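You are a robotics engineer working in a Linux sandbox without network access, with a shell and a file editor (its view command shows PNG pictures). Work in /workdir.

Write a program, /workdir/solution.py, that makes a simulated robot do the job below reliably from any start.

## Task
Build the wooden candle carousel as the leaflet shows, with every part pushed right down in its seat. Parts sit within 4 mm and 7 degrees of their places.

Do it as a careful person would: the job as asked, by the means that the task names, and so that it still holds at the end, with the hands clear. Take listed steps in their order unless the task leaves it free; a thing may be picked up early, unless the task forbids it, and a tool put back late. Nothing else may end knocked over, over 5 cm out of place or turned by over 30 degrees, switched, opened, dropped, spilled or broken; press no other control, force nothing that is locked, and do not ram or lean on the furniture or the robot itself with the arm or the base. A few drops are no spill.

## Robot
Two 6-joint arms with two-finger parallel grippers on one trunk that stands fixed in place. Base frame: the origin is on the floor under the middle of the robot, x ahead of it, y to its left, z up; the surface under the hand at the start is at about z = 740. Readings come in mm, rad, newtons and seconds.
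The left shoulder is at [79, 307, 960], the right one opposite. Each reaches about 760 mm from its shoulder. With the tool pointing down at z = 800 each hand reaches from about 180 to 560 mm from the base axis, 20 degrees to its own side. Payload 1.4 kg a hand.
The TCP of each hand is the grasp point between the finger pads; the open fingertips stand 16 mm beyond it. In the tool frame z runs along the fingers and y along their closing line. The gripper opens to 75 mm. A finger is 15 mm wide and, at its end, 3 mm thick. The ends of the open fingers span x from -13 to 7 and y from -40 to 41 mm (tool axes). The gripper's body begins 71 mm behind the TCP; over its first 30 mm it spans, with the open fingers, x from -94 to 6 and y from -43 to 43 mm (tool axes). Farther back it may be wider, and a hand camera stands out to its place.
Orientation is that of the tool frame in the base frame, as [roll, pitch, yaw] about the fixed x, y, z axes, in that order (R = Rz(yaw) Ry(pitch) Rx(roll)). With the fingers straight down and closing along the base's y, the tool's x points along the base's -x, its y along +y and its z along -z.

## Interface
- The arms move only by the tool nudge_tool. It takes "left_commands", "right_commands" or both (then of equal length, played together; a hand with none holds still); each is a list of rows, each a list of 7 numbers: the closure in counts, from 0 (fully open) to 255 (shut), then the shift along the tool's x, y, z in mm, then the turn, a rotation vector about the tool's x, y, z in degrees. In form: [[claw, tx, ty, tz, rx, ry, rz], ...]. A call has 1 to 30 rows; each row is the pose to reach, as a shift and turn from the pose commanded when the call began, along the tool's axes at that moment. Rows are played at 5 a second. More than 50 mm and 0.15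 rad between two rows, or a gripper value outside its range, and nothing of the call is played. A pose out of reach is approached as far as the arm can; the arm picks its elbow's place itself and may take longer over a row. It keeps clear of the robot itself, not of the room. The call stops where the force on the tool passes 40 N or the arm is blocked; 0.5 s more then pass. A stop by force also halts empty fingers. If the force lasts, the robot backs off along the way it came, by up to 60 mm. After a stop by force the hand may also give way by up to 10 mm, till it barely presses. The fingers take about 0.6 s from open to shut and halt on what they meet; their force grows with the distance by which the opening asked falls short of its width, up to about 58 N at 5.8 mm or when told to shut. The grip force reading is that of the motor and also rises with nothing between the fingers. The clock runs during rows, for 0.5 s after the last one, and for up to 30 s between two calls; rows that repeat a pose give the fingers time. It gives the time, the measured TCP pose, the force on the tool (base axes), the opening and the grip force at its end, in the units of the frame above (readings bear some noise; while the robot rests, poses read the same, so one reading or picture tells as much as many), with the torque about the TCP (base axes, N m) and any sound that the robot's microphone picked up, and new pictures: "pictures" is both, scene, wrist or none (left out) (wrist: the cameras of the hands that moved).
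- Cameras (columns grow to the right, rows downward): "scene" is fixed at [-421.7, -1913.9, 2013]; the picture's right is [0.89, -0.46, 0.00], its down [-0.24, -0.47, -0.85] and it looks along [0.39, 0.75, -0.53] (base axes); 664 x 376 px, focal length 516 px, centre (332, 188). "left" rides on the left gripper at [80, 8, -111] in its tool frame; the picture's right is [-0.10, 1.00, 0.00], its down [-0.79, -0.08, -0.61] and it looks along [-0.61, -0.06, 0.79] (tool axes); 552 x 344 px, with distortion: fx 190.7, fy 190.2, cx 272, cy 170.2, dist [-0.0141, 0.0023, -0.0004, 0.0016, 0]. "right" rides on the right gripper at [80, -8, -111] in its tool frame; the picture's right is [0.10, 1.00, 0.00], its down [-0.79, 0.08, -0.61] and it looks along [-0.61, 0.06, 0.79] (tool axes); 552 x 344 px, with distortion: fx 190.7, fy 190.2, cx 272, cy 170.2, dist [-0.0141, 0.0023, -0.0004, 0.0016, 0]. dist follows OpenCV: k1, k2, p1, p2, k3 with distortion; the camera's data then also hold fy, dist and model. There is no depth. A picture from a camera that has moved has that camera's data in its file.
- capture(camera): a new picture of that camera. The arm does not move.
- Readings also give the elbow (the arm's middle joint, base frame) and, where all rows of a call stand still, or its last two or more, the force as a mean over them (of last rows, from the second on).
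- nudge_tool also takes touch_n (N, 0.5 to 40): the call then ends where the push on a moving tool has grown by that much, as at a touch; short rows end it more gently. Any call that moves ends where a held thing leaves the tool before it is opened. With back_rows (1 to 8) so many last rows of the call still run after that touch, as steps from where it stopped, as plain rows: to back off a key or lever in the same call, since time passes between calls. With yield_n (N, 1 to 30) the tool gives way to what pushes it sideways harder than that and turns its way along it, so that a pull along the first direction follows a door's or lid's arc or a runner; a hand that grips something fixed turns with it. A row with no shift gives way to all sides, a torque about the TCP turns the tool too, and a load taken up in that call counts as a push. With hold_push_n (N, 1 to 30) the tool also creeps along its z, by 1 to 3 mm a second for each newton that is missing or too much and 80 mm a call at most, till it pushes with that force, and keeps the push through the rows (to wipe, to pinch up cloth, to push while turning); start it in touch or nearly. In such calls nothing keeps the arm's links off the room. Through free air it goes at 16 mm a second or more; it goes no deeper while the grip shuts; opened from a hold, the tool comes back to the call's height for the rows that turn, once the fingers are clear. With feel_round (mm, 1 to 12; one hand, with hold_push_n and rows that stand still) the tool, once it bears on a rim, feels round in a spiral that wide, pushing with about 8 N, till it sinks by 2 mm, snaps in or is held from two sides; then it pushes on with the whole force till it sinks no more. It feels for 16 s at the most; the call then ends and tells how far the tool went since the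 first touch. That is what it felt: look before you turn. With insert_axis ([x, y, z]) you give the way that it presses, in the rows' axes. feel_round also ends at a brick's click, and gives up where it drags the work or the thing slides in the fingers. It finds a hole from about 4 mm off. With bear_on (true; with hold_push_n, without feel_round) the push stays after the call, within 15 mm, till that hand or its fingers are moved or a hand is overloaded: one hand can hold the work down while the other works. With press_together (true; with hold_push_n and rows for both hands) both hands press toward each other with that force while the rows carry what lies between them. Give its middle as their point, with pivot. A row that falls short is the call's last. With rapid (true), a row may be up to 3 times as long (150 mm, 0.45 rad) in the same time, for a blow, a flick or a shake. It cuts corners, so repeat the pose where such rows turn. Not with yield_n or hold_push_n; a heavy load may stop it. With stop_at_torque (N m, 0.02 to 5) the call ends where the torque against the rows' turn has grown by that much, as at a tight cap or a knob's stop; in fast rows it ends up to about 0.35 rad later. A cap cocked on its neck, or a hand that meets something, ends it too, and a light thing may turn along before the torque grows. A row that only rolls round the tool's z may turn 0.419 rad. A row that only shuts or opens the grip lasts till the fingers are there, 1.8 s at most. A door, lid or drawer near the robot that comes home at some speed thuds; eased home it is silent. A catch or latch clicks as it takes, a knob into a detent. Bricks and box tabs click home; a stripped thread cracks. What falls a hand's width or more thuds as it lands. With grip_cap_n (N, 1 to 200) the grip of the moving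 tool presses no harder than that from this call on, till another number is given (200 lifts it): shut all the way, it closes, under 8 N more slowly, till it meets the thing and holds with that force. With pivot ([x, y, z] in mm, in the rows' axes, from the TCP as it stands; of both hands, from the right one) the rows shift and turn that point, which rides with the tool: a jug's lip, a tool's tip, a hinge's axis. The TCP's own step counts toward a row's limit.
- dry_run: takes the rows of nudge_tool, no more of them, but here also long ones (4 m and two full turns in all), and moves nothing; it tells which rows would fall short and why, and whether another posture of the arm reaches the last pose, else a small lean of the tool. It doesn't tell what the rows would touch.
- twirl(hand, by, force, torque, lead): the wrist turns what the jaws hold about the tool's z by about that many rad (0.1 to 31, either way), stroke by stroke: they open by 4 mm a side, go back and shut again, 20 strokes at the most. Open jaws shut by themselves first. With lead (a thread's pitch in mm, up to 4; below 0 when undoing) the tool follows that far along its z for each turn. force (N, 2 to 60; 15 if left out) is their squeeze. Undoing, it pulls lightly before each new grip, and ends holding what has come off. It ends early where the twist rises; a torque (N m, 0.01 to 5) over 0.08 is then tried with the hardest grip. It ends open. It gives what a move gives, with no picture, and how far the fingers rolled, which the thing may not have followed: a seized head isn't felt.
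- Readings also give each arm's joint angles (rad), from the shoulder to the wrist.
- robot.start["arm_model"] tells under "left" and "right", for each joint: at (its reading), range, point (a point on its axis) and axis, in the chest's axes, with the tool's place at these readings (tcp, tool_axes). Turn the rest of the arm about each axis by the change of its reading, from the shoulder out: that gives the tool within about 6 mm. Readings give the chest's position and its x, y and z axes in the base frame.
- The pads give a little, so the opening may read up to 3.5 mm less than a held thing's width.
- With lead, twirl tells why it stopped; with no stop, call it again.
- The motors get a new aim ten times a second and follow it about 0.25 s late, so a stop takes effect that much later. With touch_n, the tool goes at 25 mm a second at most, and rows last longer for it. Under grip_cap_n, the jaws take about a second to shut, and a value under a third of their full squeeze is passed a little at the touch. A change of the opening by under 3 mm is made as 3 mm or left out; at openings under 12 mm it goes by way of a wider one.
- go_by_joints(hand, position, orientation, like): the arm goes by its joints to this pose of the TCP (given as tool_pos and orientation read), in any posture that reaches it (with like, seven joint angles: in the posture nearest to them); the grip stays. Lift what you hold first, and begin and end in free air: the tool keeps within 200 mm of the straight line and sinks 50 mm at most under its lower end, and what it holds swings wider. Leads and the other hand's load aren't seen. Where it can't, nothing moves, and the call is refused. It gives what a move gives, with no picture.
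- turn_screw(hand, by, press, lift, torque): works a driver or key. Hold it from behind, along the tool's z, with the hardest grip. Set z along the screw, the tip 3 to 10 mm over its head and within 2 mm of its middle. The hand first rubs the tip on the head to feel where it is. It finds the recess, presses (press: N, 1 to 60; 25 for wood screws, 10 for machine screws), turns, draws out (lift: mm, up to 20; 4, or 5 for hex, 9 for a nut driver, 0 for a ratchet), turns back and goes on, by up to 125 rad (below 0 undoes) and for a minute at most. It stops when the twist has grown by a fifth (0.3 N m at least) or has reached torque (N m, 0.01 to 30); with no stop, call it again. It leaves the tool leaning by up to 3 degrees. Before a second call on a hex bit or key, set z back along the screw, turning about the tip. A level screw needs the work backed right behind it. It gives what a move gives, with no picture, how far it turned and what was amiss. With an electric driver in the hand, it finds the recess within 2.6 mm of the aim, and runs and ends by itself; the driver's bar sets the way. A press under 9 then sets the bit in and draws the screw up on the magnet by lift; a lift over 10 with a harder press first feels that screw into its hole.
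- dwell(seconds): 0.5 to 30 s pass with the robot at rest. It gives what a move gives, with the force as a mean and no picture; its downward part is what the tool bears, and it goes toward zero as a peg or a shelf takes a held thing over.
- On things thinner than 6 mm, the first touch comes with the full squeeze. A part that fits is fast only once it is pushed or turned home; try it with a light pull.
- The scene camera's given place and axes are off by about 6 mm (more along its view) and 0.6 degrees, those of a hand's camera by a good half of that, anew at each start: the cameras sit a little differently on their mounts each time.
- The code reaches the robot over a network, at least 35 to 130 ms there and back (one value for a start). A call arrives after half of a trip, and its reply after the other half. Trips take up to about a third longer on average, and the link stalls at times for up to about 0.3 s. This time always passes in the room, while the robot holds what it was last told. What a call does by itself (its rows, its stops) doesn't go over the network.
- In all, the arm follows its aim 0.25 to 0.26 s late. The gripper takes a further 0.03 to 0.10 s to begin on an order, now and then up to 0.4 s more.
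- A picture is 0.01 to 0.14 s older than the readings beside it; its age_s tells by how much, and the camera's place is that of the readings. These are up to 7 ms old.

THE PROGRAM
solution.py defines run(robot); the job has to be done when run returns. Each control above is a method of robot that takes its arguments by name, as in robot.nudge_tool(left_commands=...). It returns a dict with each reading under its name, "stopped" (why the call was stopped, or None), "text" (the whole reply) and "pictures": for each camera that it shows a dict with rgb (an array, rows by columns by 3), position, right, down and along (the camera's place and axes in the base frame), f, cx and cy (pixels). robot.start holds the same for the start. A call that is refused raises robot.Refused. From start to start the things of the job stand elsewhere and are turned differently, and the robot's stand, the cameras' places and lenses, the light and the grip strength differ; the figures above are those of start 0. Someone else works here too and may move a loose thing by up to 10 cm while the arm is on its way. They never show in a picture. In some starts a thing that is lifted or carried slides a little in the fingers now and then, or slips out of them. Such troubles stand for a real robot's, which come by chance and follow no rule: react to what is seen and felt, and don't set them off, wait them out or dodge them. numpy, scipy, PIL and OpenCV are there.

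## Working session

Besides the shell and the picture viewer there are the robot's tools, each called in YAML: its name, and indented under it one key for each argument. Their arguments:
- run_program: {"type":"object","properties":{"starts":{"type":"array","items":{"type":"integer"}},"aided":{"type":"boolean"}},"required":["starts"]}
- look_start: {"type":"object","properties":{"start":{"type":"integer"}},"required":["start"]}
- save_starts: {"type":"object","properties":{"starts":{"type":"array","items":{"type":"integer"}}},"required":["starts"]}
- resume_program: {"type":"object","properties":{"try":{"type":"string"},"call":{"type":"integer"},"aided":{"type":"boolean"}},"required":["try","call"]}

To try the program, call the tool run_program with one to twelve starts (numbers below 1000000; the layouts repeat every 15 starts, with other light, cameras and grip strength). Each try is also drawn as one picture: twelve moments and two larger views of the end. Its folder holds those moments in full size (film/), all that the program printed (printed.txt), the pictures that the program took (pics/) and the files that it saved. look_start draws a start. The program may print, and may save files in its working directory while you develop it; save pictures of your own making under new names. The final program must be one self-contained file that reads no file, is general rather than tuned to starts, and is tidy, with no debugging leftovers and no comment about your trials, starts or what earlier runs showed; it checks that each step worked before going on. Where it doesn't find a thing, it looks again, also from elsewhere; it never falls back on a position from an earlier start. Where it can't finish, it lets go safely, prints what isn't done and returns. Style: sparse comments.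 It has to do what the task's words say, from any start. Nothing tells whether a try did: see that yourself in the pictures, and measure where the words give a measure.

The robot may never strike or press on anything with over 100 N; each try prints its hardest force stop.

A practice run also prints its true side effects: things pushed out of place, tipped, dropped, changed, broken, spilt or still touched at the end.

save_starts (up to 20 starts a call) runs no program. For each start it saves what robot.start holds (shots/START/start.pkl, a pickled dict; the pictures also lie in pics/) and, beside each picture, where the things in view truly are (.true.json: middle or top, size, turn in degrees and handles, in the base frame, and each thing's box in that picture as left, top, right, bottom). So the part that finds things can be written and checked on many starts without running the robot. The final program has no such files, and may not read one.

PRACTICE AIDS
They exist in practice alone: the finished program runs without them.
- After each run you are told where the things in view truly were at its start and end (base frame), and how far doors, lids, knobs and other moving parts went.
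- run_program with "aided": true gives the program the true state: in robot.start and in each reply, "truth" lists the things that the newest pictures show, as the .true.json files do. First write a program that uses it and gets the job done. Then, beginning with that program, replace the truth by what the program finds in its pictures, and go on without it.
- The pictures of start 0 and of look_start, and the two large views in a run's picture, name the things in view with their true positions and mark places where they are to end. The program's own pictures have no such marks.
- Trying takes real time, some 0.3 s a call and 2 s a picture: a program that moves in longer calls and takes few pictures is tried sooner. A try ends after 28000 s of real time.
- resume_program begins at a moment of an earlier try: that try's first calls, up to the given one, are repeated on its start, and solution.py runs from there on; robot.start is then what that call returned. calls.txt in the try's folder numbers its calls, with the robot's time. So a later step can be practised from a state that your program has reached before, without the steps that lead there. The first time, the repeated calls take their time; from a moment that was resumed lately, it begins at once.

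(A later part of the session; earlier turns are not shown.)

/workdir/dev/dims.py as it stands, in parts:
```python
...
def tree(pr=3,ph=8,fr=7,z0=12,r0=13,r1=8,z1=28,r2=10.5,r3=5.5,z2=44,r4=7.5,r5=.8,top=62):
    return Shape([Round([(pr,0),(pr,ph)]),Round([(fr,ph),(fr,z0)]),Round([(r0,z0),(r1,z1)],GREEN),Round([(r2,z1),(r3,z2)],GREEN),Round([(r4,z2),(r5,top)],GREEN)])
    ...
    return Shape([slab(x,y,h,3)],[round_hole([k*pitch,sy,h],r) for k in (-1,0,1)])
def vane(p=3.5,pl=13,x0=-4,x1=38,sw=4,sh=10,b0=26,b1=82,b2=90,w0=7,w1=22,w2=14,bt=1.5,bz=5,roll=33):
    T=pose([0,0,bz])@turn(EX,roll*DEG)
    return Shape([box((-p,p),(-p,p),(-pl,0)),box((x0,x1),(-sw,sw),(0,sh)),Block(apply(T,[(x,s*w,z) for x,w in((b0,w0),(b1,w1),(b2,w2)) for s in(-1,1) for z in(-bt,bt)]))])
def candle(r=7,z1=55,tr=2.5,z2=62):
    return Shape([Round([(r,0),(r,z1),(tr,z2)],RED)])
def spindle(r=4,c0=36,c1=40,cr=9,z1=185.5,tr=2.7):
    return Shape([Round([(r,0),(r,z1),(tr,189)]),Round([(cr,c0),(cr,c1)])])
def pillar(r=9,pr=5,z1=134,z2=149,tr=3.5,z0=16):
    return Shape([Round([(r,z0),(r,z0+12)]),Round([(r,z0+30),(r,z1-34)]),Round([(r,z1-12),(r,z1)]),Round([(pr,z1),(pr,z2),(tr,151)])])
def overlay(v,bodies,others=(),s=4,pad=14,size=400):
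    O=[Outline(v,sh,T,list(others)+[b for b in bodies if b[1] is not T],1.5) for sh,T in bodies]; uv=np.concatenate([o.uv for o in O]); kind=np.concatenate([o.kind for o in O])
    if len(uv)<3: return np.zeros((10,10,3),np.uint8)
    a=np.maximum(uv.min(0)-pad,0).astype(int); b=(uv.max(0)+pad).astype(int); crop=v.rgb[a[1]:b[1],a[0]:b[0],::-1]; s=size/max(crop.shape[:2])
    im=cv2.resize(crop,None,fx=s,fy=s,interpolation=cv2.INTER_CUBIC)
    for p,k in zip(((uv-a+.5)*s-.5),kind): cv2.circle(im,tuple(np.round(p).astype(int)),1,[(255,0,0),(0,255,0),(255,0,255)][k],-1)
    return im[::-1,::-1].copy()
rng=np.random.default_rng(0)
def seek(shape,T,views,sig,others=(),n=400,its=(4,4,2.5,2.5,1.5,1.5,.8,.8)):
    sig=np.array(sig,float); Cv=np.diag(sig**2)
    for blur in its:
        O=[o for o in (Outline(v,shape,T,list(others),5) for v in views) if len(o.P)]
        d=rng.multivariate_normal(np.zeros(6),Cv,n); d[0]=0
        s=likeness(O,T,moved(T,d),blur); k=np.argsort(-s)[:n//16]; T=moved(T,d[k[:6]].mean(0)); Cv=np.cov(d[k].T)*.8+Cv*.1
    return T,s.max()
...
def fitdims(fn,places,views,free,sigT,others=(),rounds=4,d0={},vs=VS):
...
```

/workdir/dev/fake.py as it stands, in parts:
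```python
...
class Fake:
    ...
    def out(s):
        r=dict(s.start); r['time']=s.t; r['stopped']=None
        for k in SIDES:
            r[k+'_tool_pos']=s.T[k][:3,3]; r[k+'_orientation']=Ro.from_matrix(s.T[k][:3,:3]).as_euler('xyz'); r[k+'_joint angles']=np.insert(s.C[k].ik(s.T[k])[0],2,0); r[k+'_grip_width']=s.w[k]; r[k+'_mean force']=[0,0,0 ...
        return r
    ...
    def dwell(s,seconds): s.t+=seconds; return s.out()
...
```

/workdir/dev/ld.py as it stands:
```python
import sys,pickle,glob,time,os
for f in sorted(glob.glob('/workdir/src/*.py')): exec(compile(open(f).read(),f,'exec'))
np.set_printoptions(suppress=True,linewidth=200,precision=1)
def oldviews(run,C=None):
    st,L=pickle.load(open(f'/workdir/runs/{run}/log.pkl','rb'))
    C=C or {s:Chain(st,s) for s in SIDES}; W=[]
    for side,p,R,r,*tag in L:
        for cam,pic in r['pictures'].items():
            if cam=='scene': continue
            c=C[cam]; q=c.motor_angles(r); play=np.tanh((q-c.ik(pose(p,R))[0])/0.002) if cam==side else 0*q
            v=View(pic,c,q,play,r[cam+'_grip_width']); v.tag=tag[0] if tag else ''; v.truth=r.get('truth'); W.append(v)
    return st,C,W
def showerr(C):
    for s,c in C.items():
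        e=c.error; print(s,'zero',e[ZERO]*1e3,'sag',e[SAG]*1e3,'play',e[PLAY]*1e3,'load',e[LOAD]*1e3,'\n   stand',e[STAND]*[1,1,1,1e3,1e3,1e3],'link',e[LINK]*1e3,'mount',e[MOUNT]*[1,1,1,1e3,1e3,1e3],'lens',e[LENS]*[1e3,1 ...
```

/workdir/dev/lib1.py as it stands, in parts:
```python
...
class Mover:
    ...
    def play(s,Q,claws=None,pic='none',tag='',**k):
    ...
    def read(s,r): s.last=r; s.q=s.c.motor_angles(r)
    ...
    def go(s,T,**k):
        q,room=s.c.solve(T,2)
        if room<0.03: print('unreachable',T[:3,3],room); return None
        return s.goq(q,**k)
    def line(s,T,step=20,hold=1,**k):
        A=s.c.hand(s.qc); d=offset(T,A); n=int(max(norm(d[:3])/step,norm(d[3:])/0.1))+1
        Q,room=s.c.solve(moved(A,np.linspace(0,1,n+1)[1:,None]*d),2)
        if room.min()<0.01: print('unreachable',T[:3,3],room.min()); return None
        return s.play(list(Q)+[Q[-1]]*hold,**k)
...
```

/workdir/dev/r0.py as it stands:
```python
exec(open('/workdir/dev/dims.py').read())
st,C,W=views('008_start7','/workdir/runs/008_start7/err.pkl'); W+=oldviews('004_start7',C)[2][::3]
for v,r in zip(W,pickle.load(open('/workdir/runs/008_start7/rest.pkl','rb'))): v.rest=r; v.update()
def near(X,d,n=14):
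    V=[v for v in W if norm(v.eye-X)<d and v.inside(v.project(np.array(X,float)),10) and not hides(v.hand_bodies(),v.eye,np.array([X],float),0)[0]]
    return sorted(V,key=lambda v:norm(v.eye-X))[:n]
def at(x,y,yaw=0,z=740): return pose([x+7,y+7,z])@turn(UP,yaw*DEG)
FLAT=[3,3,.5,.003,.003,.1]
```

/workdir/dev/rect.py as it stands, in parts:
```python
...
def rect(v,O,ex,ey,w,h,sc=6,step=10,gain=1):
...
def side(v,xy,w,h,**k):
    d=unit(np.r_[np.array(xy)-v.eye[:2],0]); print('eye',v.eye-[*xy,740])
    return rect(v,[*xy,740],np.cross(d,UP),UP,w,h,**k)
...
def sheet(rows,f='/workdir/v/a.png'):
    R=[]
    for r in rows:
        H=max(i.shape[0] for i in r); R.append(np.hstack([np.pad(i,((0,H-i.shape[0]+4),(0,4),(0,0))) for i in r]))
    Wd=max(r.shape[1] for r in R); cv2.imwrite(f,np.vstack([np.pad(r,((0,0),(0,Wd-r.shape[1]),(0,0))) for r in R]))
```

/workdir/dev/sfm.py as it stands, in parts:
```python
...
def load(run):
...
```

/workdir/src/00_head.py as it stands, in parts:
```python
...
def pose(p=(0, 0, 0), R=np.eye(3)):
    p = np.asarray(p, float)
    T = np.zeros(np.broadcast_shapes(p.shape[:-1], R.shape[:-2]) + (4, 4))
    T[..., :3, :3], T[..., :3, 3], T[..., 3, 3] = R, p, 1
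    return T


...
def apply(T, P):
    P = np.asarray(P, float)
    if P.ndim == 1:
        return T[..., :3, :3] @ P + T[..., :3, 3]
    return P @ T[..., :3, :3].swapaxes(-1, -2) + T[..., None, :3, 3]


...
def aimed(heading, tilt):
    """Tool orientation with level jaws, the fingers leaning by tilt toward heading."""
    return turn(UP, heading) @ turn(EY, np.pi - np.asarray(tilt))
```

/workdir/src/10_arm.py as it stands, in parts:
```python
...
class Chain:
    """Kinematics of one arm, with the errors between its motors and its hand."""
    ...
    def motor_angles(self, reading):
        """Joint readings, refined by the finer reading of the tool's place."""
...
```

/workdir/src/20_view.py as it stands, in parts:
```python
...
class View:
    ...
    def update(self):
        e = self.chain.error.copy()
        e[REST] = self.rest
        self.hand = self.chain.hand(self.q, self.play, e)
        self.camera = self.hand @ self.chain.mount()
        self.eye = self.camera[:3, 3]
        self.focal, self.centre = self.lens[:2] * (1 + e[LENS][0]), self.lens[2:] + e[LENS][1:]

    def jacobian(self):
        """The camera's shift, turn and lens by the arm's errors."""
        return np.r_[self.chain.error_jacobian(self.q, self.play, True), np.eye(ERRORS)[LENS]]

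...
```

View /workdir/v/a.png

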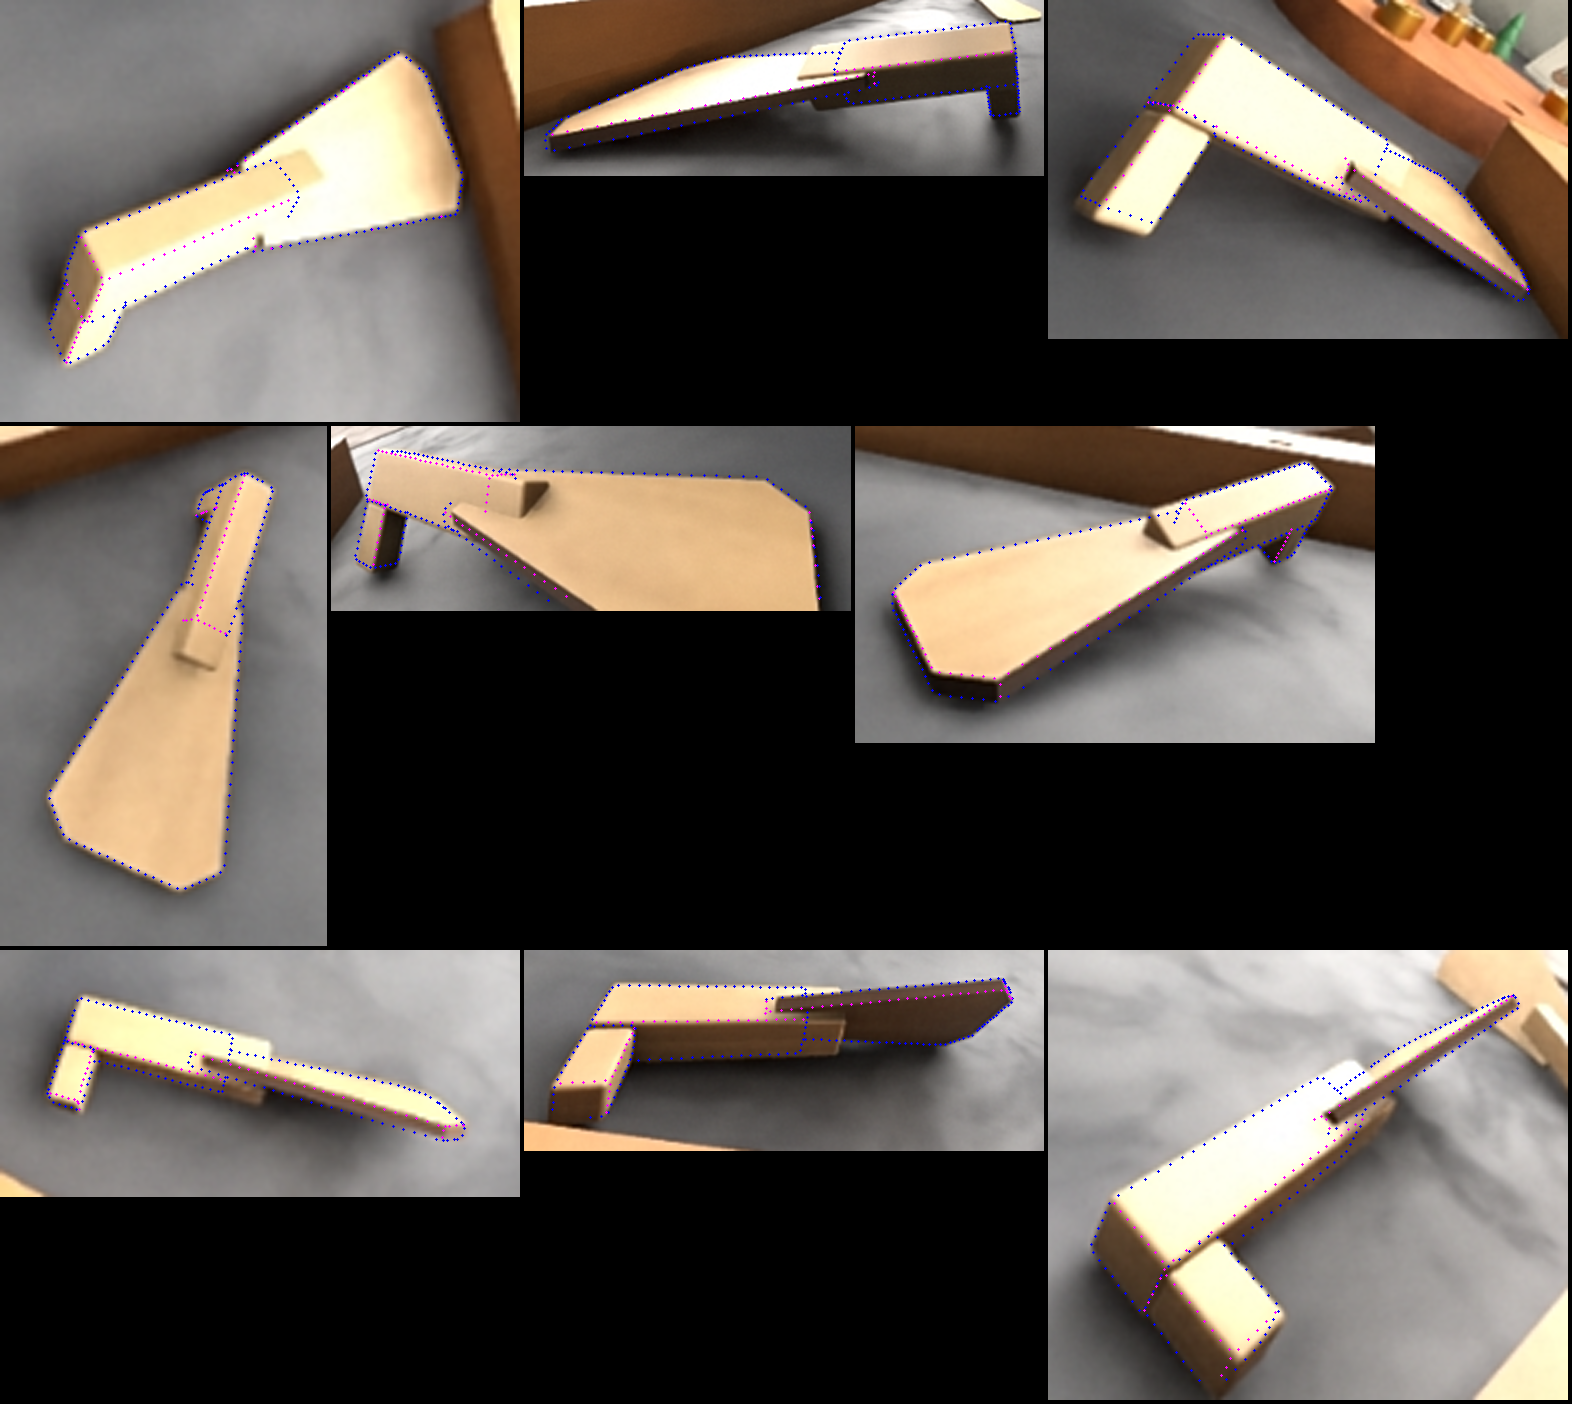

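```bash
cd /workdir; export OMP_NUM_THREADS=1 OPENBLAS_NUM_THREADS=1; sed -i 's/^def vane(p=3.5,/def vane(px=3.5,p=3.5,/; s/box((-p,p),(-p,p),(-pl,0))/box((-px,px),(-p,p),(-pl,0))/' dev/dims.py; cat > dev/r1.py <<'E'
exec(open('/workdir/dev/r0.py').read())
F=pickle.load(open('v/fit1.pkl','rb')); others=[(globals()[k](**D),T) for k,(T,D) in F.items()]
Ts,D=pickle.load(open('v/fit2.pkl','rb')); D.update(x1=45.5,b0=31,pl=15,sh=12,px=3.6,p=3.6,x0=-4,b1=83,w0=7.5)
V=[W[i] for i in (4,5,6,7,8,9,10,11,12,13,14)]
sh,Ts,D=fitdims(vane,Ts,V,'px p pl x0 x1 sw sh b0 b1 b2 w0 w1 w2 bt bz roll'.split(),[3,3,3,.1,.1,.1],others,7,D)
for T in Ts: print(T[:3,3],T[2,:3].round(3).tolist(),apply(T,sh.corners)[:,2].min())
print(np.ptp(sh.corners,axis=0))
rows=[[overlay(W[i],[(sh,Ts[k])],others,size=390) for i,k in r] for r in (((5,0),(6,0),(8,1),(9,1)),((4,0),(10,2),(11,2),(12,2)))]
row=[]; RT=F['rack'][0]
Ts=[seek(tree(),at(*X),near((*X,770),300,5),[6,6,0,0,0,0])[0] for X in ((578,-67),(354,194),(327,109))]
sh,Ts,D=fitdims(tree,Ts,[W[i] for i in (16,17,18,19,20,21,22,32,33,24)],'pr ph fr z0 r0 r1 z1 r2 r3 z2 r4 r5 top'.split(),[3,3,.3,.003,.003,0],others,7)
row+=[side(W[17],Ts[0][:2,3],16,(-5,70),sc=8),side(W[32],Ts[1][:2,3],16,(-5,70),sc=8,gain=1.5),overlay(W[17],[(sh,Ts[0])],size=600)]
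V=[W[i] for i in (20,21,22,23,24,32,33,34,26,27)]
Ts=[seek(pillar(),RT@pose([s*52,30,10]),V,[2,2,1,.01,.01,0],others)[0] for s in(-1,1)]
sh,Ts,D=fitdims(pillar,Ts,V,'r pr z1 z2 tr'.split(),[3,3,.3,.02,.02,0],others,5); print([(apply(inv(RT),T[:3,3]),T[:2,2]/DEG) for T in Ts])
row+=[side(W[20],apply(Ts[1],[0,0,130])[:2],13,(95,170),sc=8),side(W[34],Ts[0][:2,3],13,(15,90),sc=8,gain=1.4),side(W[26],Ts[0][:2,3],13,(15,90),sc=8,gain=1.4)]
T=seek(spindle(),RT@pose([0,30,4]),V,[2,2,1,.02,.02,0],others)[0]
sh,(T,),D=fitdims(spindle,[T],V,'r c0 c1 cr z1 tr'.split(),[3,3,.3,.02,.02,0],others,5); print(apply(inv(RT),T[:3,3]),T[:2,2]/DEG)
Ts=[seek(candle(),RT@pose([s*104,u*30,4]),V,[2,2,1,.01,.01,0],others)[0] for s in(-1,1) for u in (-1,1)]
sh,Ts,D=fitdims(candle,Ts,V,'r z1 tr z2'.split(),[3,3,.3,.02,.02,0],others,5); print([(apply(inv(RT),T[:3,3]),T[:2,2]/DEG) for T in Ts])
sheet(rows+[row])
E
time python3 dev/r1.py
```

```text
vane px=3.84(0.02) p=3.75(0.04) pl=14.06(0.05) x0=-3.75(0.04) x1=45.65(0.10) sw=4.73(0.03) sh=12.69(0.04) b0=30.08(0.09) b1=84.21(0.16) b2=90.26(0.16) w0=8.13(0.05) w1=20.20(0.06) w2=13.21(0.11) bt=1.48(0.02) bz=7.35(0.04) roll=30.13(0.16) score [0.74, 0.7, 0.69]
[ 307.6 -371.5  754. ] [-0.209, -0.494, 0.844] 739.4785516387897
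[ 372.1 -548.9  754.2] [-0.212, -0.49, 0.846] 739.6675508932486
[ 505.6 -503.9  745.4] [0.131, -0.988, 0.081] 739.6889218684155
[94.1 36.4 32.8]
tree pr=3.26(0.10) ph=7.64(0.17) fr=7.67(0.15) z0=12.93(0.13) r0=13.02(0.05) r1=8.06(0.09) z1=28.54(0.13) r2=10.59(0.05) r3=5.43(0.08) z2=43.66(0.14) r4=7.68(0.05) r5=1.23(0.06) top=61.13(0.18) score [0.58, 0.56, 0.51]
eye [-107.6  -54.5   74.2]
eye [-86.6  38.3  53.6]
pillar r=8.87(0.02) pr=4.90(0.02) z1=134.45(0.05) z2=149.22(0.13) tr=3.64(0.08) score [0.48, 0.51]
[(array([-52.1,  29.3,   9.9]), array([ 0., -0.])), (array([51.2, 29.3,  9.8]), array([-0.1, -0.1]))]
eye [-73.9 -65.2 150.6]
eye [-175.7   23.3  127.6]
eye [ 27.9 158.9  82.1]
spindle r=3.90(0.02) c0=34.63(0.22) c1=38.76(0.22) cr=8.90(0.06) z1=185.96(0.23) tr=2.66(0.09) score [0.66]
[-0.4 30.1  3.9] [-1.4 -0. ]
candle r=6.81(0.03) z1=56.50(0.29) tr=2.52(0.08) z2=63.46(0.28) score [0.39, 0.72, 0.54, 0.59]
[(array([-102.9,  -31.4,    9.7]), array([2. , 2.5])), (array([-104.9,   30. ,    9.6]), array([0.5, 0.6])), (array([103.8, -30.1,   9. ]), array([-0.2, -0.1])), (array([103.8,  29.8,   8.4]), array([ 0.4, -0.1]))]
real	0m18.993s
user	0m17.853s
sys	0m0.508s
```

View /workdir/v/a.png

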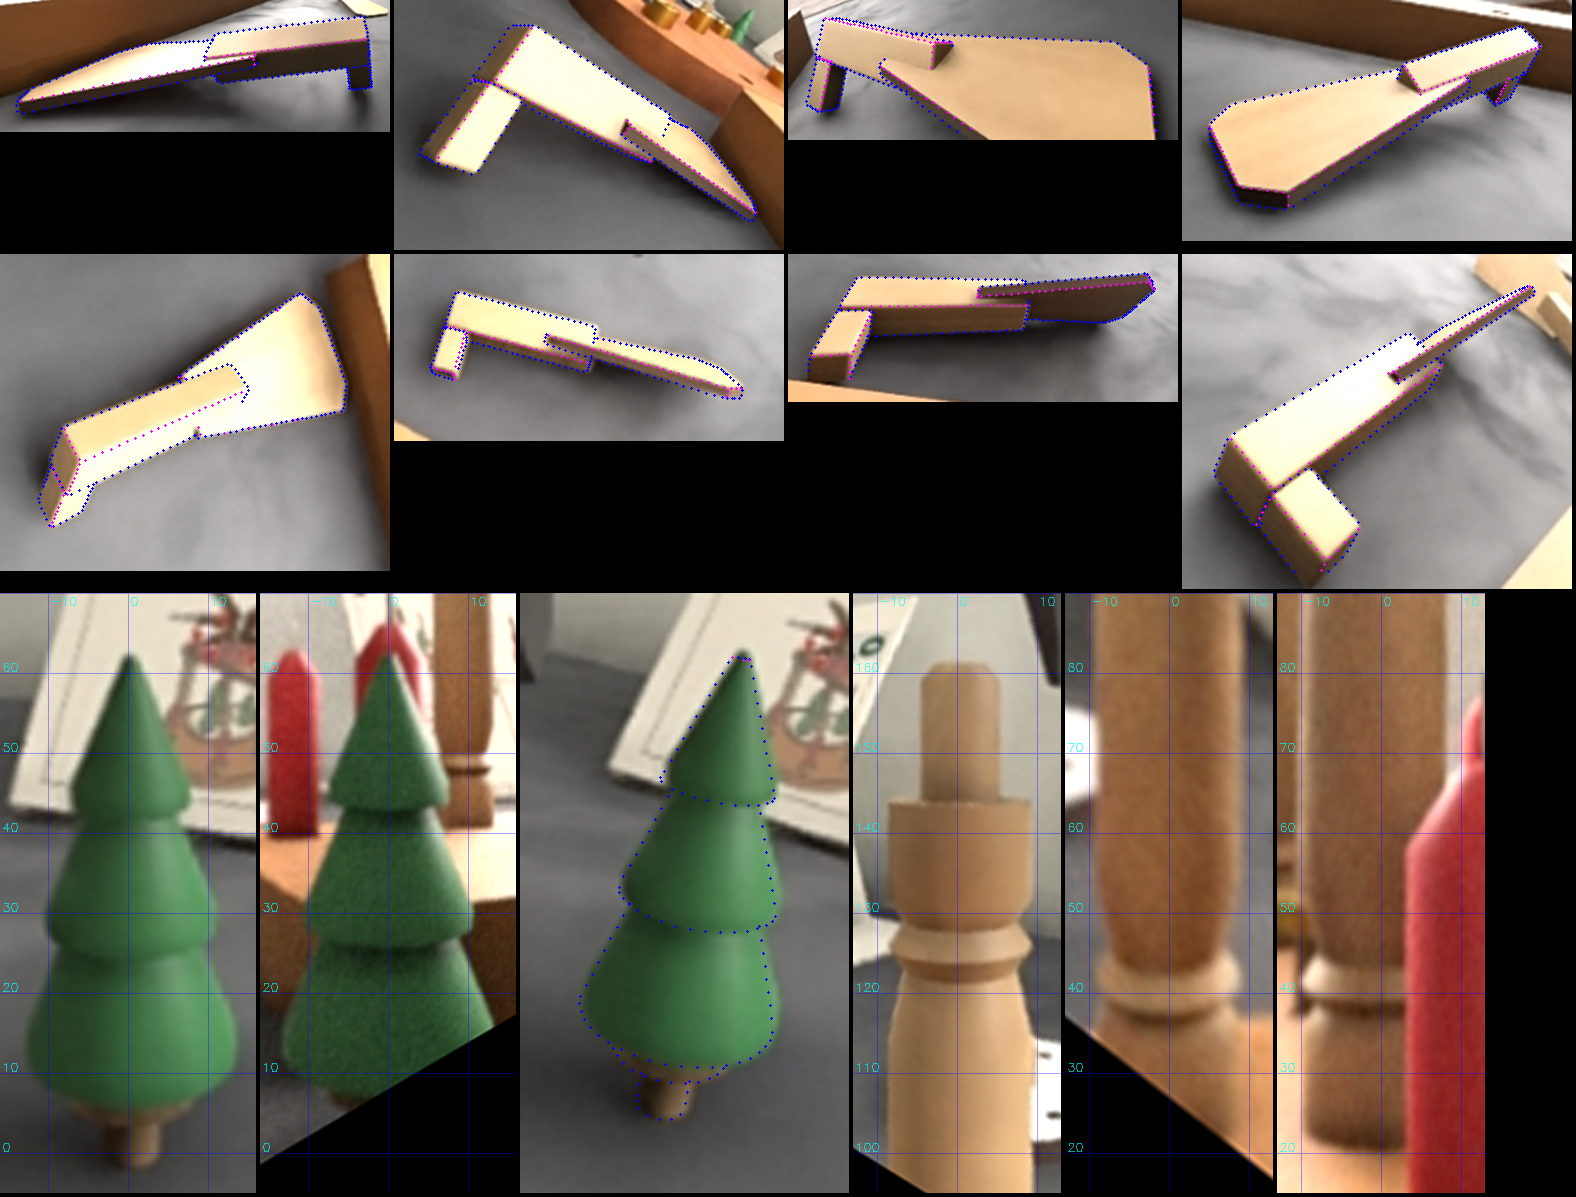

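```bash
cd /workdir; export OMP_NUM_THREADS=1 OPENBLAS_NUM_THREADS=1
cat > solution.py <<'E'
exec(open('/workdir/dev/lib1.py').read())
def run(robot):
    m=Mover(robot,'right'); rng=np.random.default_rng(0); out=[]
    band=np.array([4,16,10,13,5,7])*1e-3
    for T in (pose([520,-200,1000])@aimed(0.2,0.8),pose([380,-400,880])@aimed(-0.2,0.3)):
        m.go(T); q0=m.qc.copy(); d=np.ones(6)
        for k in range(70):
            rows=[1,2,4][k%3]; amp=rng.choice([0,2,4,6,9,13,20,30],6)*1e-3
            nd=np.where(abs(m.qc-q0)>0.035,-np.sign(m.qc-q0),rng.choice([-1,1],6))
            start=m.qc+np.where(nd!=d,nd*2*band*0.8,0); end=m.qc+np.where(nd!=d,nd*2*band,0)+nd*amp
            a,b=m.q.copy(),m.qc.copy()
            r=m.play(list(np.linspace(start,end,rows+1)[1:])+[end]); d=nd
            out.append((a,b,m.q.copy(),m.qc.copy(),rows,r['right_mean force'] if 'right_mean force' in r else r['right_force']))
            if k%10==9:
                a=m.q.copy(); m.read(robot.dwell(seconds=1.0)); out.append((a,m.qc.copy(),m.q.copy(),m.qc.copy(),0,[0,0,0]))
    pickle.dump(out,open('out.pkl','wb'))
E
python3 dev/fake.py 7
```

```text
ok, time 195.59999999999974
```

run_program:
  starts: [7]
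  aided: true

```text
start 7: the program ran to its end; ended at 200 s after 156 calls; force stops 0; side effects: none; picture: runs/009_start7/film.png
truly, at the start (base frame, mm): carousel base middle [430.0, -208.0, 758.0], turned -89.0 degrees; spindle middle [458.0, 68.0, 839.0], turned -90.0 degrees; white turntable middle [654.0, 151.0, 753.0], turned 98.0 degrees; green tree middle [354.0, 194.0, 771.0], turned 179.0 degrees; green tree middle [578.0, -67.0, 771.0], turned -8.0 degrees; green tree middle [327.0, 109.0, 771.0], turned -100.0 degrees; turned pillar middle [460.0, 120.0, 825.0], turned -90.0 degrees; turned pillar middle [460.0, 16.0, 825.0], turned -90.0 degrees; crossbar middle [635.0, -221.0, 747.0], turned -100.0 degrees; red hub middle [539.0, 188.0, 759.0], turned 141.0 degrees; vane middle [335.0, -369.0, 747.0], turned 8.0 degrees; vane middle [504.0, -386.0, 747.0], turned -141.0 degrees; vane middle [321.0, -527.0, 747.0], turned 138.0 degrees; vane middle [599.0, -469.0, 747.0], turned 59.0 degrees; vane middle [507.0, -656.0, 751.0], turned -16.0 degrees; vane middle [497.0, -554.0, 751.0], turned -81.0 degrees
truly, at the end (base frame, mm): carousel base middle [430.0, -208.0, 758.0], turned -89.0 degrees; spindle middle [458.0, 68.0, 839.0], turned -90.0 degrees; white turntable middle [654.0, 151.0, 753.0], turned 98.0 degrees; green tree middle [354.0, 194.0, 771.0], turned 179.0 degrees; green tree middle [578.0, -67.0, 771.0], turned -8.0 degrees; green tree middle [327.0, 109.0, 771.0], turned -100.0 degrees; turned pillar middle [460.0, 120.0, 825.0], turned -90.0 degrees; turned pillar middle [460.0, 16.0, 825.0], turned -90.0 degrees; crossbar middle [635.0, -221.0, 747.0], turned -100.0 degrees; red hub middle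 [539.0, 188.0, 759.0], turned 141.0 degrees; vane middle [335.0, -369.0, 747.0], turned 8.0 degrees; vane middle [504.0, -386.0, 747.0], turned -141.0 degrees; vane middle [321.0, -527.0, 747.0], turned 138.0 degrees; vane middle [599.0, -469.0, 747.0], turned 59.0 degrees; vane middle [507.0, -656.0, 751.0], turned -16.0 degrees; vane middle [497.0, -554.0, 751.0], turned -81.0 degrees
```

```bash
cd /workdir; cat > dev/plot.py <<'E'
import cv2,numpy as np
def plot(series,xr,yr,title='',w=520,h=330,line=False,grid=(None,None)):
    im=np.full((h,w,3),255,np.uint8); X=lambda x:int((x-xr[0])/(xr[1]-xr[0])*(w-1)); Y=lambda y:int((yr[1]-y)/(yr[1]-yr[0])*(h-1))
    for r,f,g,ax in ((xr,X,grid[0],0),(yr,Y,grid[1],1)):
        g=g or 10**np.floor(np.log10((r[1]-r[0])/2.5))
        for t in np.arange(np.ceil(r[0]/g)*g,r[1],g):
            c=(120,)*3 if abs(t)<1e-9 else (220,)*3
            cv2.line(im,*(((f(t),0),(f(t),h)) if ax==0 else ((0,f(t)),(w,f(t)))),c,1); cv2.putText(im,f'{t:g}',(f(t)+2,h-3) if ax==0 else (2,f(t)-2),0,.35,(0,0,0),1)
    for (x,y),c in zip(series,[(255,0,0),(0,150,0),(0,0,255),(0,0,0),(200,0,200),(200,200,0)]*9):
        P=[(X(a),Y(b)) for a,b in zip(x,y)]
        for p in P: cv2.circle(im,p,2,c,-1)
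        if line and P: cv2.polylines(im,[np.array(P)],False,c,1)
    cv2.putText(im,title,(40,16),0,.5,(0,0,0),1); return im
E
python3 - <<'E'
exec(open('/workdir/dev/rect.py').read()); exec(open('/workdir/dev/plot.py').read())
out=pickle.load(open('runs/009_start7/out.pkl','rb')); a,b,q,c=(np.array([o[k] for o in out])*1e3 for k in range(4)); rows=np.array([o[4] for o in out]); half=np.arange(len(out))<len(out)//2
ims=[plot([((q-a)[k,j],(q-c)[k,j]) for k in ((rows==1)&h,(rows==2)&h,(rows==4)&h,(rows==0)&h)],(-40,40),(-25,25),f'j{j+1}',w=400,h=330,grid=(10,5)) for h in (half,~half) for j in range(6)]
sheet([ims[i:i+4] for i in (0,4,8)])
E
```

```text
(no output)
```

View /workdir/v/a.png

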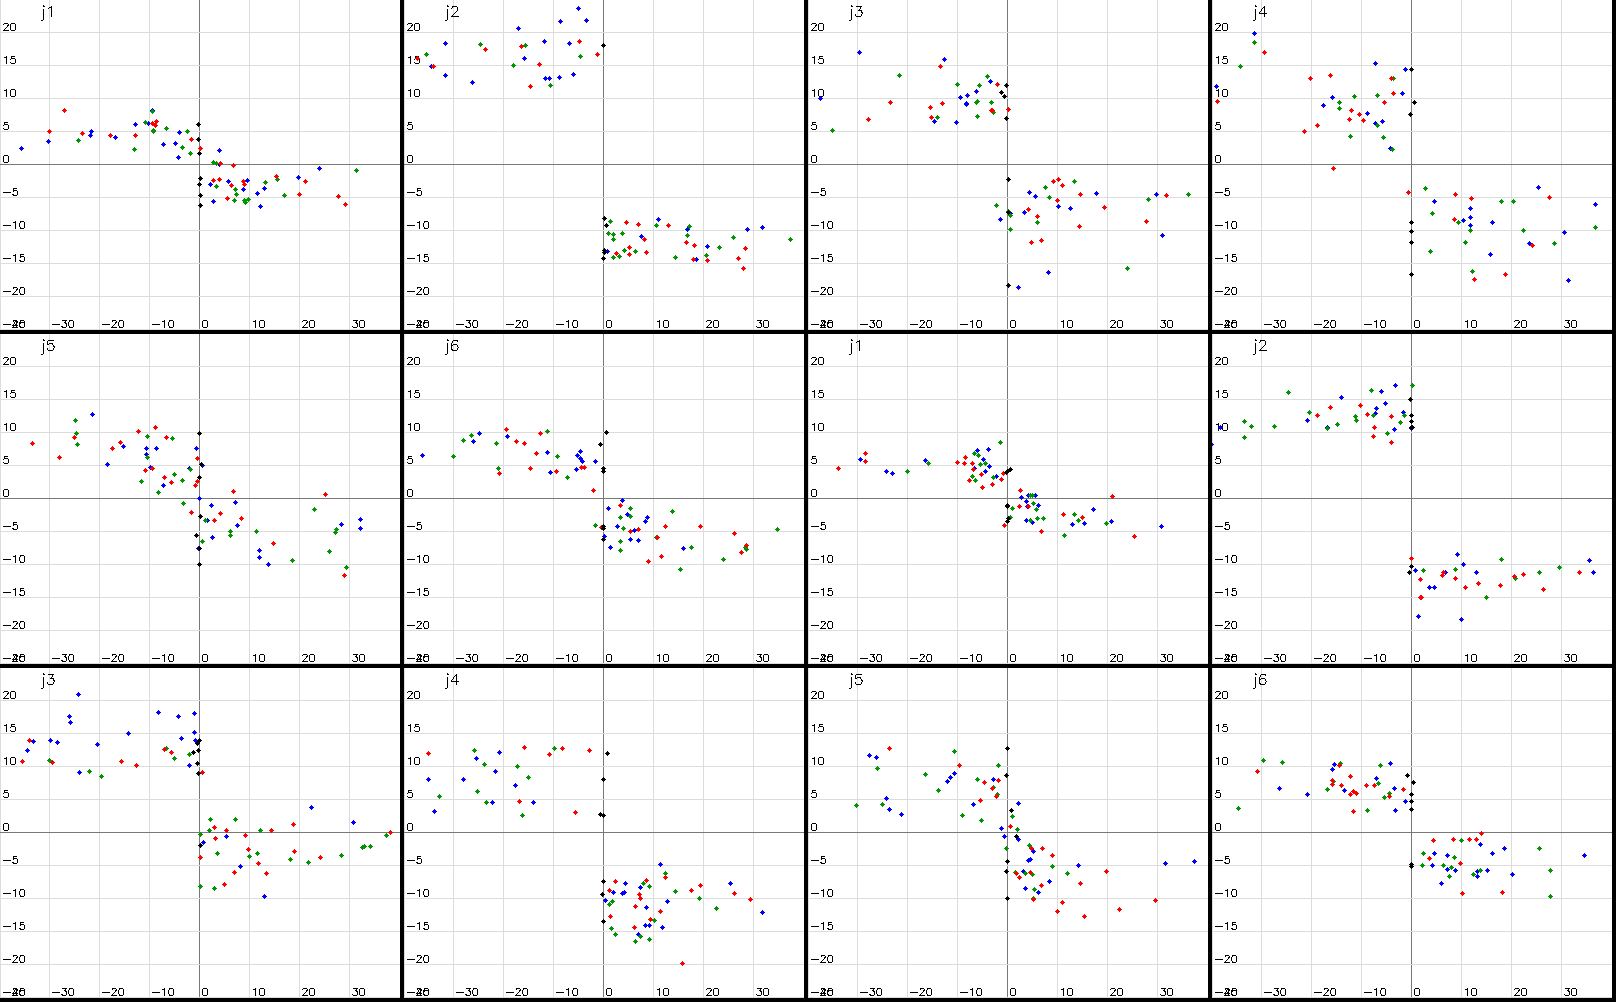

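```bash
cd /workdir; python3 - <<'E'
exec(open('/workdir/dev/rect.py').read()); exec(open('/workdir/dev/plot.py').read())
out=pickle.load(open('runs/009_start7/out.pkl','rb')); a,b,q,c=(np.array([o[k] for o in out])*1e3 for k in range(4)); rows=np.array([o[4] for o in out]); half=np.arange(len(out))<len(out)//2
d=np.sign(c-b)
ims=[plot([((q-q[h].mean(0))[k,j],(q-c)[k,j]) for k in ((d[:,j]>0)&h,(d[:,j]<0)&h)],(-40,40),(-25,25),f'j{j+1}',w=400,h=300,grid=(10,5)) for h in (half,~half) for j in range(6)]
sheet([ims[i:i+4] for i in (0,4,8)])
np.set_printoptions(precision=2)
for h in (half,~half):
    k=h&(rows>0); res=[]
    for j in range(6):
        y=(q-c)[k,j]; A=np.c_[np.ones(k.sum()),d[k,j]]; r=y-A@np.linalg.lstsq(A,y)[0]; res.append(r)
        A=np.c_[np.ones(k.sum()),d[k],(c-b)[k]/10,(a-b)[k]/10]; w=np.linalg.lstsq(A,y)[0]; print(j,r.std().round(2),((y-A@w).std()*(len(y)/(len(y)-19))**.5).round(2),w)
    print(np.corrcoef(res))
E
```

```text
0 1.98 1.78 [ 0.78 -2.8   0.59 -0.49 -1.    0.51 -0.07 -0.59 -0.27  0.    0.29 -0.42  0.18  0.84  0.16  0.62 -0.5   0.21 -0.47]
1 2.93 3.05 [  1.93  -0.   -12.42  -0.39   1.82   0.32   0.75   0.17  -0.49   0.12  -0.43  -0.13  -0.29  -0.33  -0.09  -0.27   0.17  -0.24   0.18]
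2 3.73 3.81 [ 1.14  0.03 -1.37 -7.62 -0.14 -1.29 -0.09 -0.18  0.44 -0.66  0.01  0.61  0.49  2.13 -0.91  0.87  0.45 -0.39  0.28]
3 4.34 3.64 [ 0.43  0.72  1.35 -1.82 -4.62 -0.04 -1.46  0.08 -0.33  0.42 -1.89 -0.14  0.32  0.55  0.06 -0.92  2.27  0.07 -0.32]
4 3.35 2.7 [ 0.17  1.09  1.09 -1.11  0.22 -3.22  0.19 -0.5  -0.55  0.44  0.14 -1.48 -0.18  0.5   0.69  0.23 -0.38  2.23  0.43]
5 2.72 2.15 [ 0.23  0.26 -0.32 -0.55 -0.08  0.76 -3.02 -0.09  0.05 -0.02  0.07 -0.41 -1.57  0.05 -0.33  0.47 -0.49 -0.12  2.82]
[[ 1.   -0.05  0.38 -0.11  0.62  0.19]
 [-0.05  1.   -0.31  0.36 -0.01 -0.01]
 [ 0.38 -0.31  1.   -0.34  0.13  0.1 ]
 [-0.11  0.36 -0.34  1.   -0.07 -0.15]
 [ 0.62 -0.01  0.13 -0.07  1.    0.34]
 [ 0.19 -0.01  0.1  -0.15  0.34  1.  ]]
0 1.79 1.59 [ 1.25 -3.17 -0.76 -0.31  0.04  0.09  0.13 -0.56  0.17  0.21 -0.07 -0.29 -0.12  1.94 -0.25 -0.09  0.27  0.71  0.12]
1 3.21 3.34 [  0.77  -0.89 -11.32  -0.86  -0.84  -0.95  -2.62   0.87  -0.36   0.21   0.1    0.5    1.19   1.08   0.3    0.01  -0.1   -0.78  -0.35]
2 3.18 3.22 [ 5.83  0.41 -1.04 -6.83  0.69 -0.32 -2.79 -0.13  0.4  -0.41  0.   -0.04  1.3  -0.69 -1.13 -0.17  0.06  0.51 -1.31]
3 3.72 3.04 [-2.26  0.13 -3.1   0.47 -7.39  1.67  1.34 -0.51  1.34 -0.44 -1.   -0.82 -1.    2.88 -0.53 -0.2   1.7  -0.12  0.44]
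4 3.66 2.77 [-0.49 -0.07  0.38  1.78  0.67 -3.69  0.71 -0.15 -0.38 -0.68 -0.18 -1.71 -0.16  0.67  0.54 -0.03 -0.32  3.4  -0.01]
5 2.5 2.29 [ 1.   -0.48  1.4   0.98 -0.94 -0.19 -3.52  0.21 -0.53 -0.16  0.22  0.13 -1.2   0.01  0.61 -0.07 -0.16  0.2   2.13]
[[ 1.   -0.25  0.12  0.08  0.28  0.18]
 [-0.25  1.   -0.13  0.18 -0.2  -0.2 ]
 [ 0.12 -0.13  1.   -0.35  0.22  0.05]
 [ 0.08  0.18 -0.35  1.   -0.07 -0.11]
 [ 0.28 -0.2   0.22 -0.07  1.    0.17]
 [ 0.18 -0.2   0.05 -0.11  0.17  1.  ]]
```

View /workdir/v/a.png

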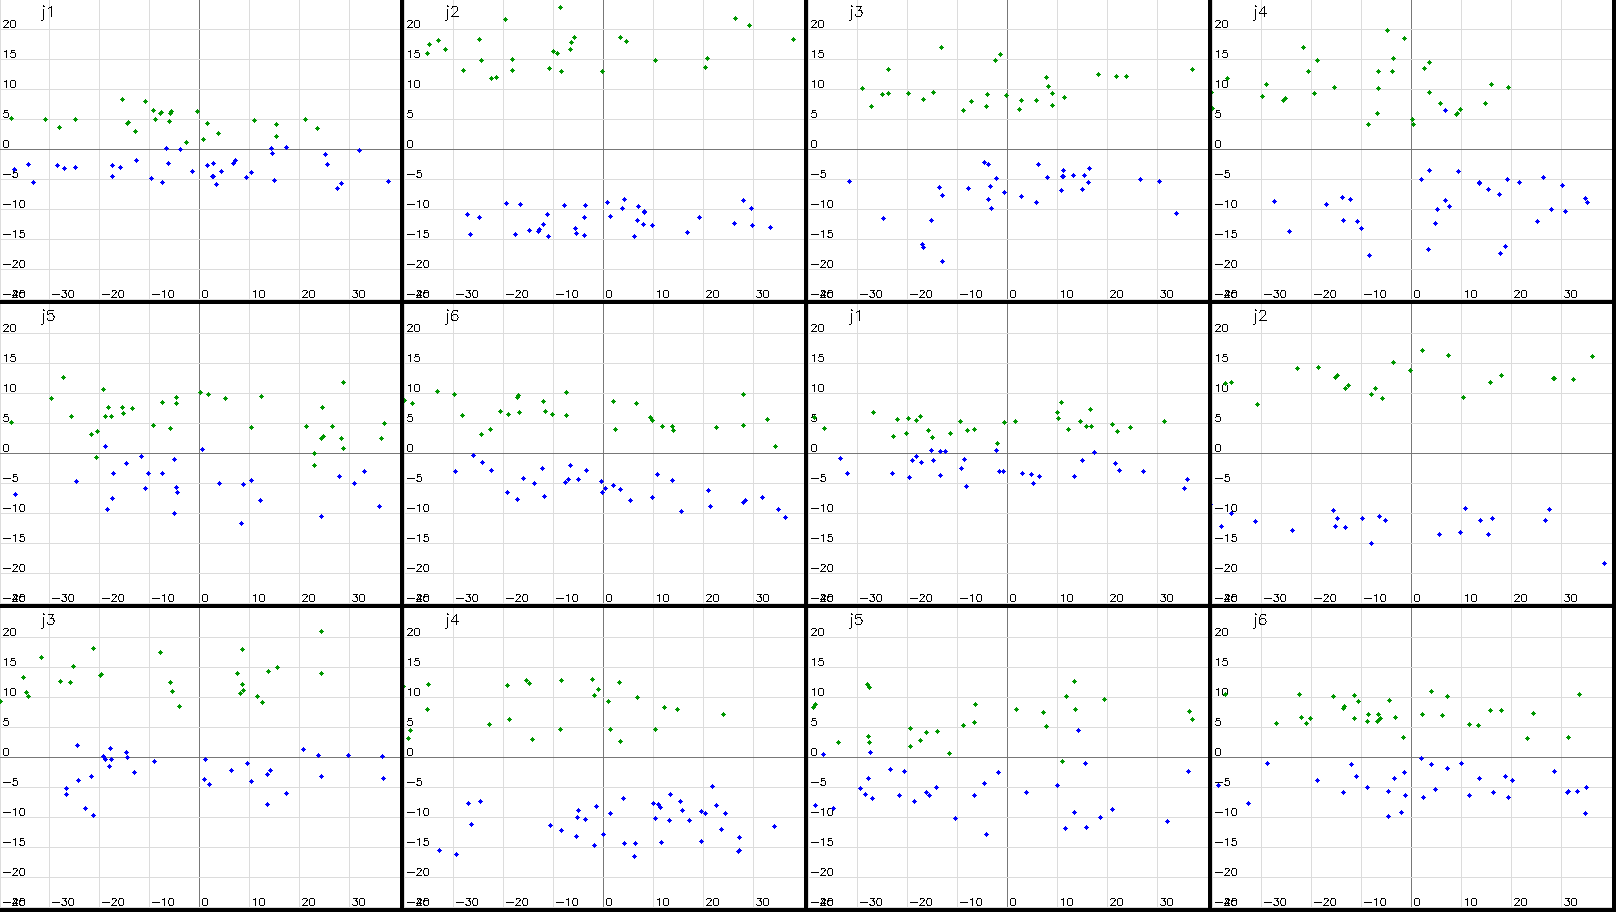

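```bash
cd /workdir; python3 - <<'E'
exec(open('/workdir/dev/rect.py').read()); exec(open('/workdir/dev/plot.py').read())
out=pickle.load(open('runs/009_start7/out.pkl','rb')); a,b,q,c=(np.array([o[k] for o in out]) for k in range(4)); rows=np.array([o[4] for o in out]); F=np.array([o[5] for o in out])
st,L=pickle.load(open('runs/004_start7/log.pkl','rb')); ch=Chain(st,'right')
k=np.nonzero(rows>0)[0]
B=np.array([np.linalg.inv((ch.jacobian(q[i])*np.r_[[1e-3]*3,1,1,1][:,None]).T)[:3]*(q-c)[i] for i in k])
K=np.linalg.lstsq(B.reshape(-1,6),F[k].ravel())[0]; np.set_printoptions(precision=2); print(K,(B@K-F[k]).std(0),F[k].std(0))
X=[];Y=[]
for side,p,R,r,*_ in L:
    ch=Chain(st,side); qq=ch.motor_angles(r); J=ch.jacobian(qq)*np.r_[[1e-3]*3,1,1,1][:,None]
    X.append(qq-ch.ik(pose(p,R))[0]); Y.append(J.T@np.r_[r[side+'_force'],r[side+'_torque']])
X=np.array(X)*1e3;Y=np.array(Y)/[80,80,80,10,10,10]*1e3
ims=[plot([(X[:,j],Y[:,j])],(-25,25),(-25,25),f'j{j+1}',w=400,h=300,grid=(10,5)) for j in range(6)]
sheet([ims[:3],ims[3:]])
E
```

```text
[33.55 31.64 27.26  0.73  0.33  5.56] [1.27 0.64 0.7 ] [2.24 0.86 1.21]
```

View /workdir/v/a.png

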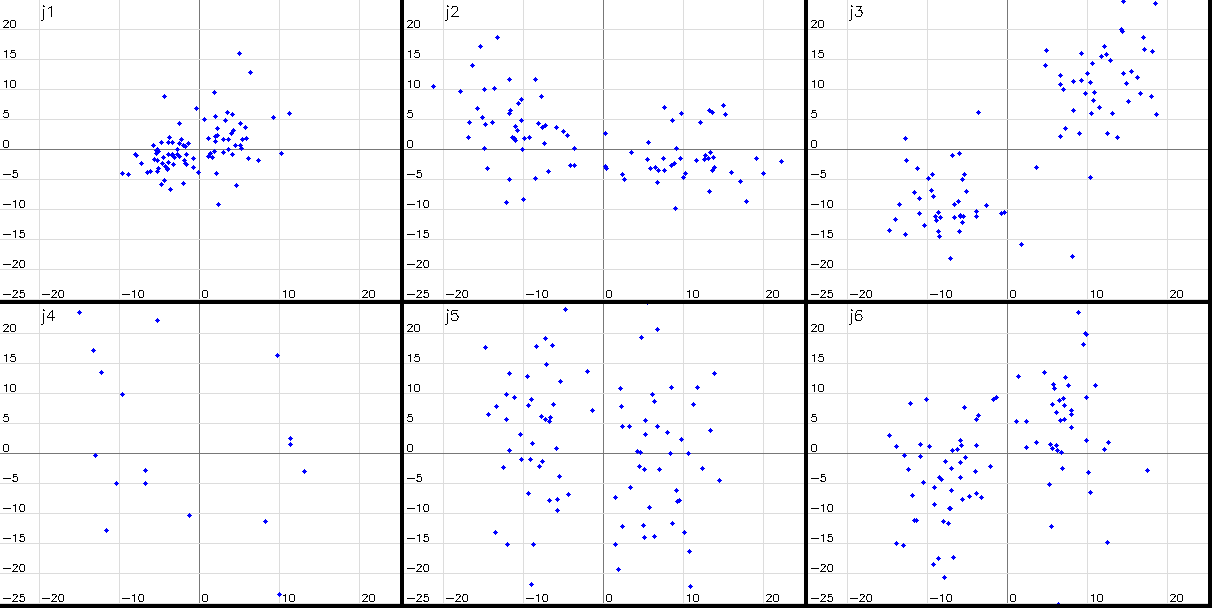

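```bash
cd /workdir; export OMP_NUM_THREADS=1 OPENBLAS_NUM_THREADS=1; cat > solution.py <<'E'
exec(open('/workdir/dev/lib1.py').read())
def run(robot):
    m=Mover(robot,'right'); out=[]
    m.go(pose([520,-200,1000])@aimed(0.2,0.8)); q0=m.qc.copy(); d=np.array([1,1,-1,1,1,1.])
    def log(tag): out.append((tag,m.q.copy(),m.qc.copy(),m.last))
    for k in range(6):
        m.play([q0-0.05*d]*2+list(np.linspace(q0-0.05*d,q0,4))+[q0]); log('same')
    for k in range(14):
        q=q0+k*0.001*d; m.play([q0-0.05*d]*2+list(np.linspace(q0-0.05*d,q,4))+[q]); log('vary')
    for k in range(14):
        q=q0+k*0.001*d; m.play([q0-0.05*d]*2+list(np.linspace(q0-0.05*d,q,14))+[q]*3); log('slow')
    for k in range(30):
        m.play([m.qc+0.001*d]); log('ramp')
    for k in range(14):
        q=q0+k*0.001*d; b=np.array([4,16,10,13,5,7])*1e-3
        m.play([q+b*2.2*(1-i/14)*(-1)**(i//2) for i in range(14)]+[q]); log('dither')
    pickle.dump(out,open('out.pkl','wb'))
E
python3 dev/fake.py 7
```

```text
Traceback (most recent call last):
  File "/workdir/dev/fake.py", line 28, in <module>
    F=Fake(int(sys.argv[1])); runpy.run_path('/workdir/solution.py')['run'](F); print('ok, time',F.t)
                              ~~~~~~~~~~~~~~~~~~~~~~~~~~~~~~~~~~~~~~~~~~~~~^^^
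  File "/workdir/solution.py", line 16, in run
    m.play([q+b*2.2*(1-i/14)*(-1)**(i//2) for i in range(14)]+[q]); log('dither')
    ~~~~~~^^^^^^^^^^^^^^^^^^^^^^^^^^^^^^^^^^^^^^^^^^^^^^^^^^^^^^^^
  File "<string>", line 13, in play
  File "/workdir/dev/fake.py", line 20, in nudge_tool
    d=np.diff(np.r_[np.zeros((1,6)),a[:,1:]],axis=0); assert norm(d[:,:3]).max()<50 and norm(d[:,3:]).max()*DEG<0.15,d
                                                             ^^^^^^^^^^^^^^^^^^^^^^^^^^^^^^^^^^^^^^^^^^^^^^^^^^^^^^^
AssertionError: [[ 22.  -12.6   6.   -0.4   2.5  -0.2]
 [ -1.9  -0.2  -0.9  -0.   -0.3  -0. ]
 [-47.2  -4.9 -25.6  -0.6  -8.8  -0.8]
 [  1.9   0.2   1.2   0.    0.4   0. ]
 [ 39.6   4.1  21.7   0.5   7.4   0.7]
 [ -1.9  -0.2  -0.9  -0.   -0.4  -0. ]
 [-32.1  -3.3 -17.4  -0.4  -6.   -0.5]
 [  1.9   0.2   1.1   0.    0.4   0. ]
 [ 24.5   2.5  13.4   0.3   4.6   0.4]
 [ -1.9  -0.2  -1.   -0.   -0.4  -0. ]
 [-17.   -1.7  -9.2  -0.2  -3.2  -0.3]
 [  1.9   0.2   1.1   0.    0.4   0. ]
 [  9.4   1.    5.2   0.1   1.8   0.2]
 [ -1.9  -0.2  -1.   -0.   -0.4  -0. ]
 [ -1.9  -0.2  -1.   -0.   -0.4  -0. ]]
```

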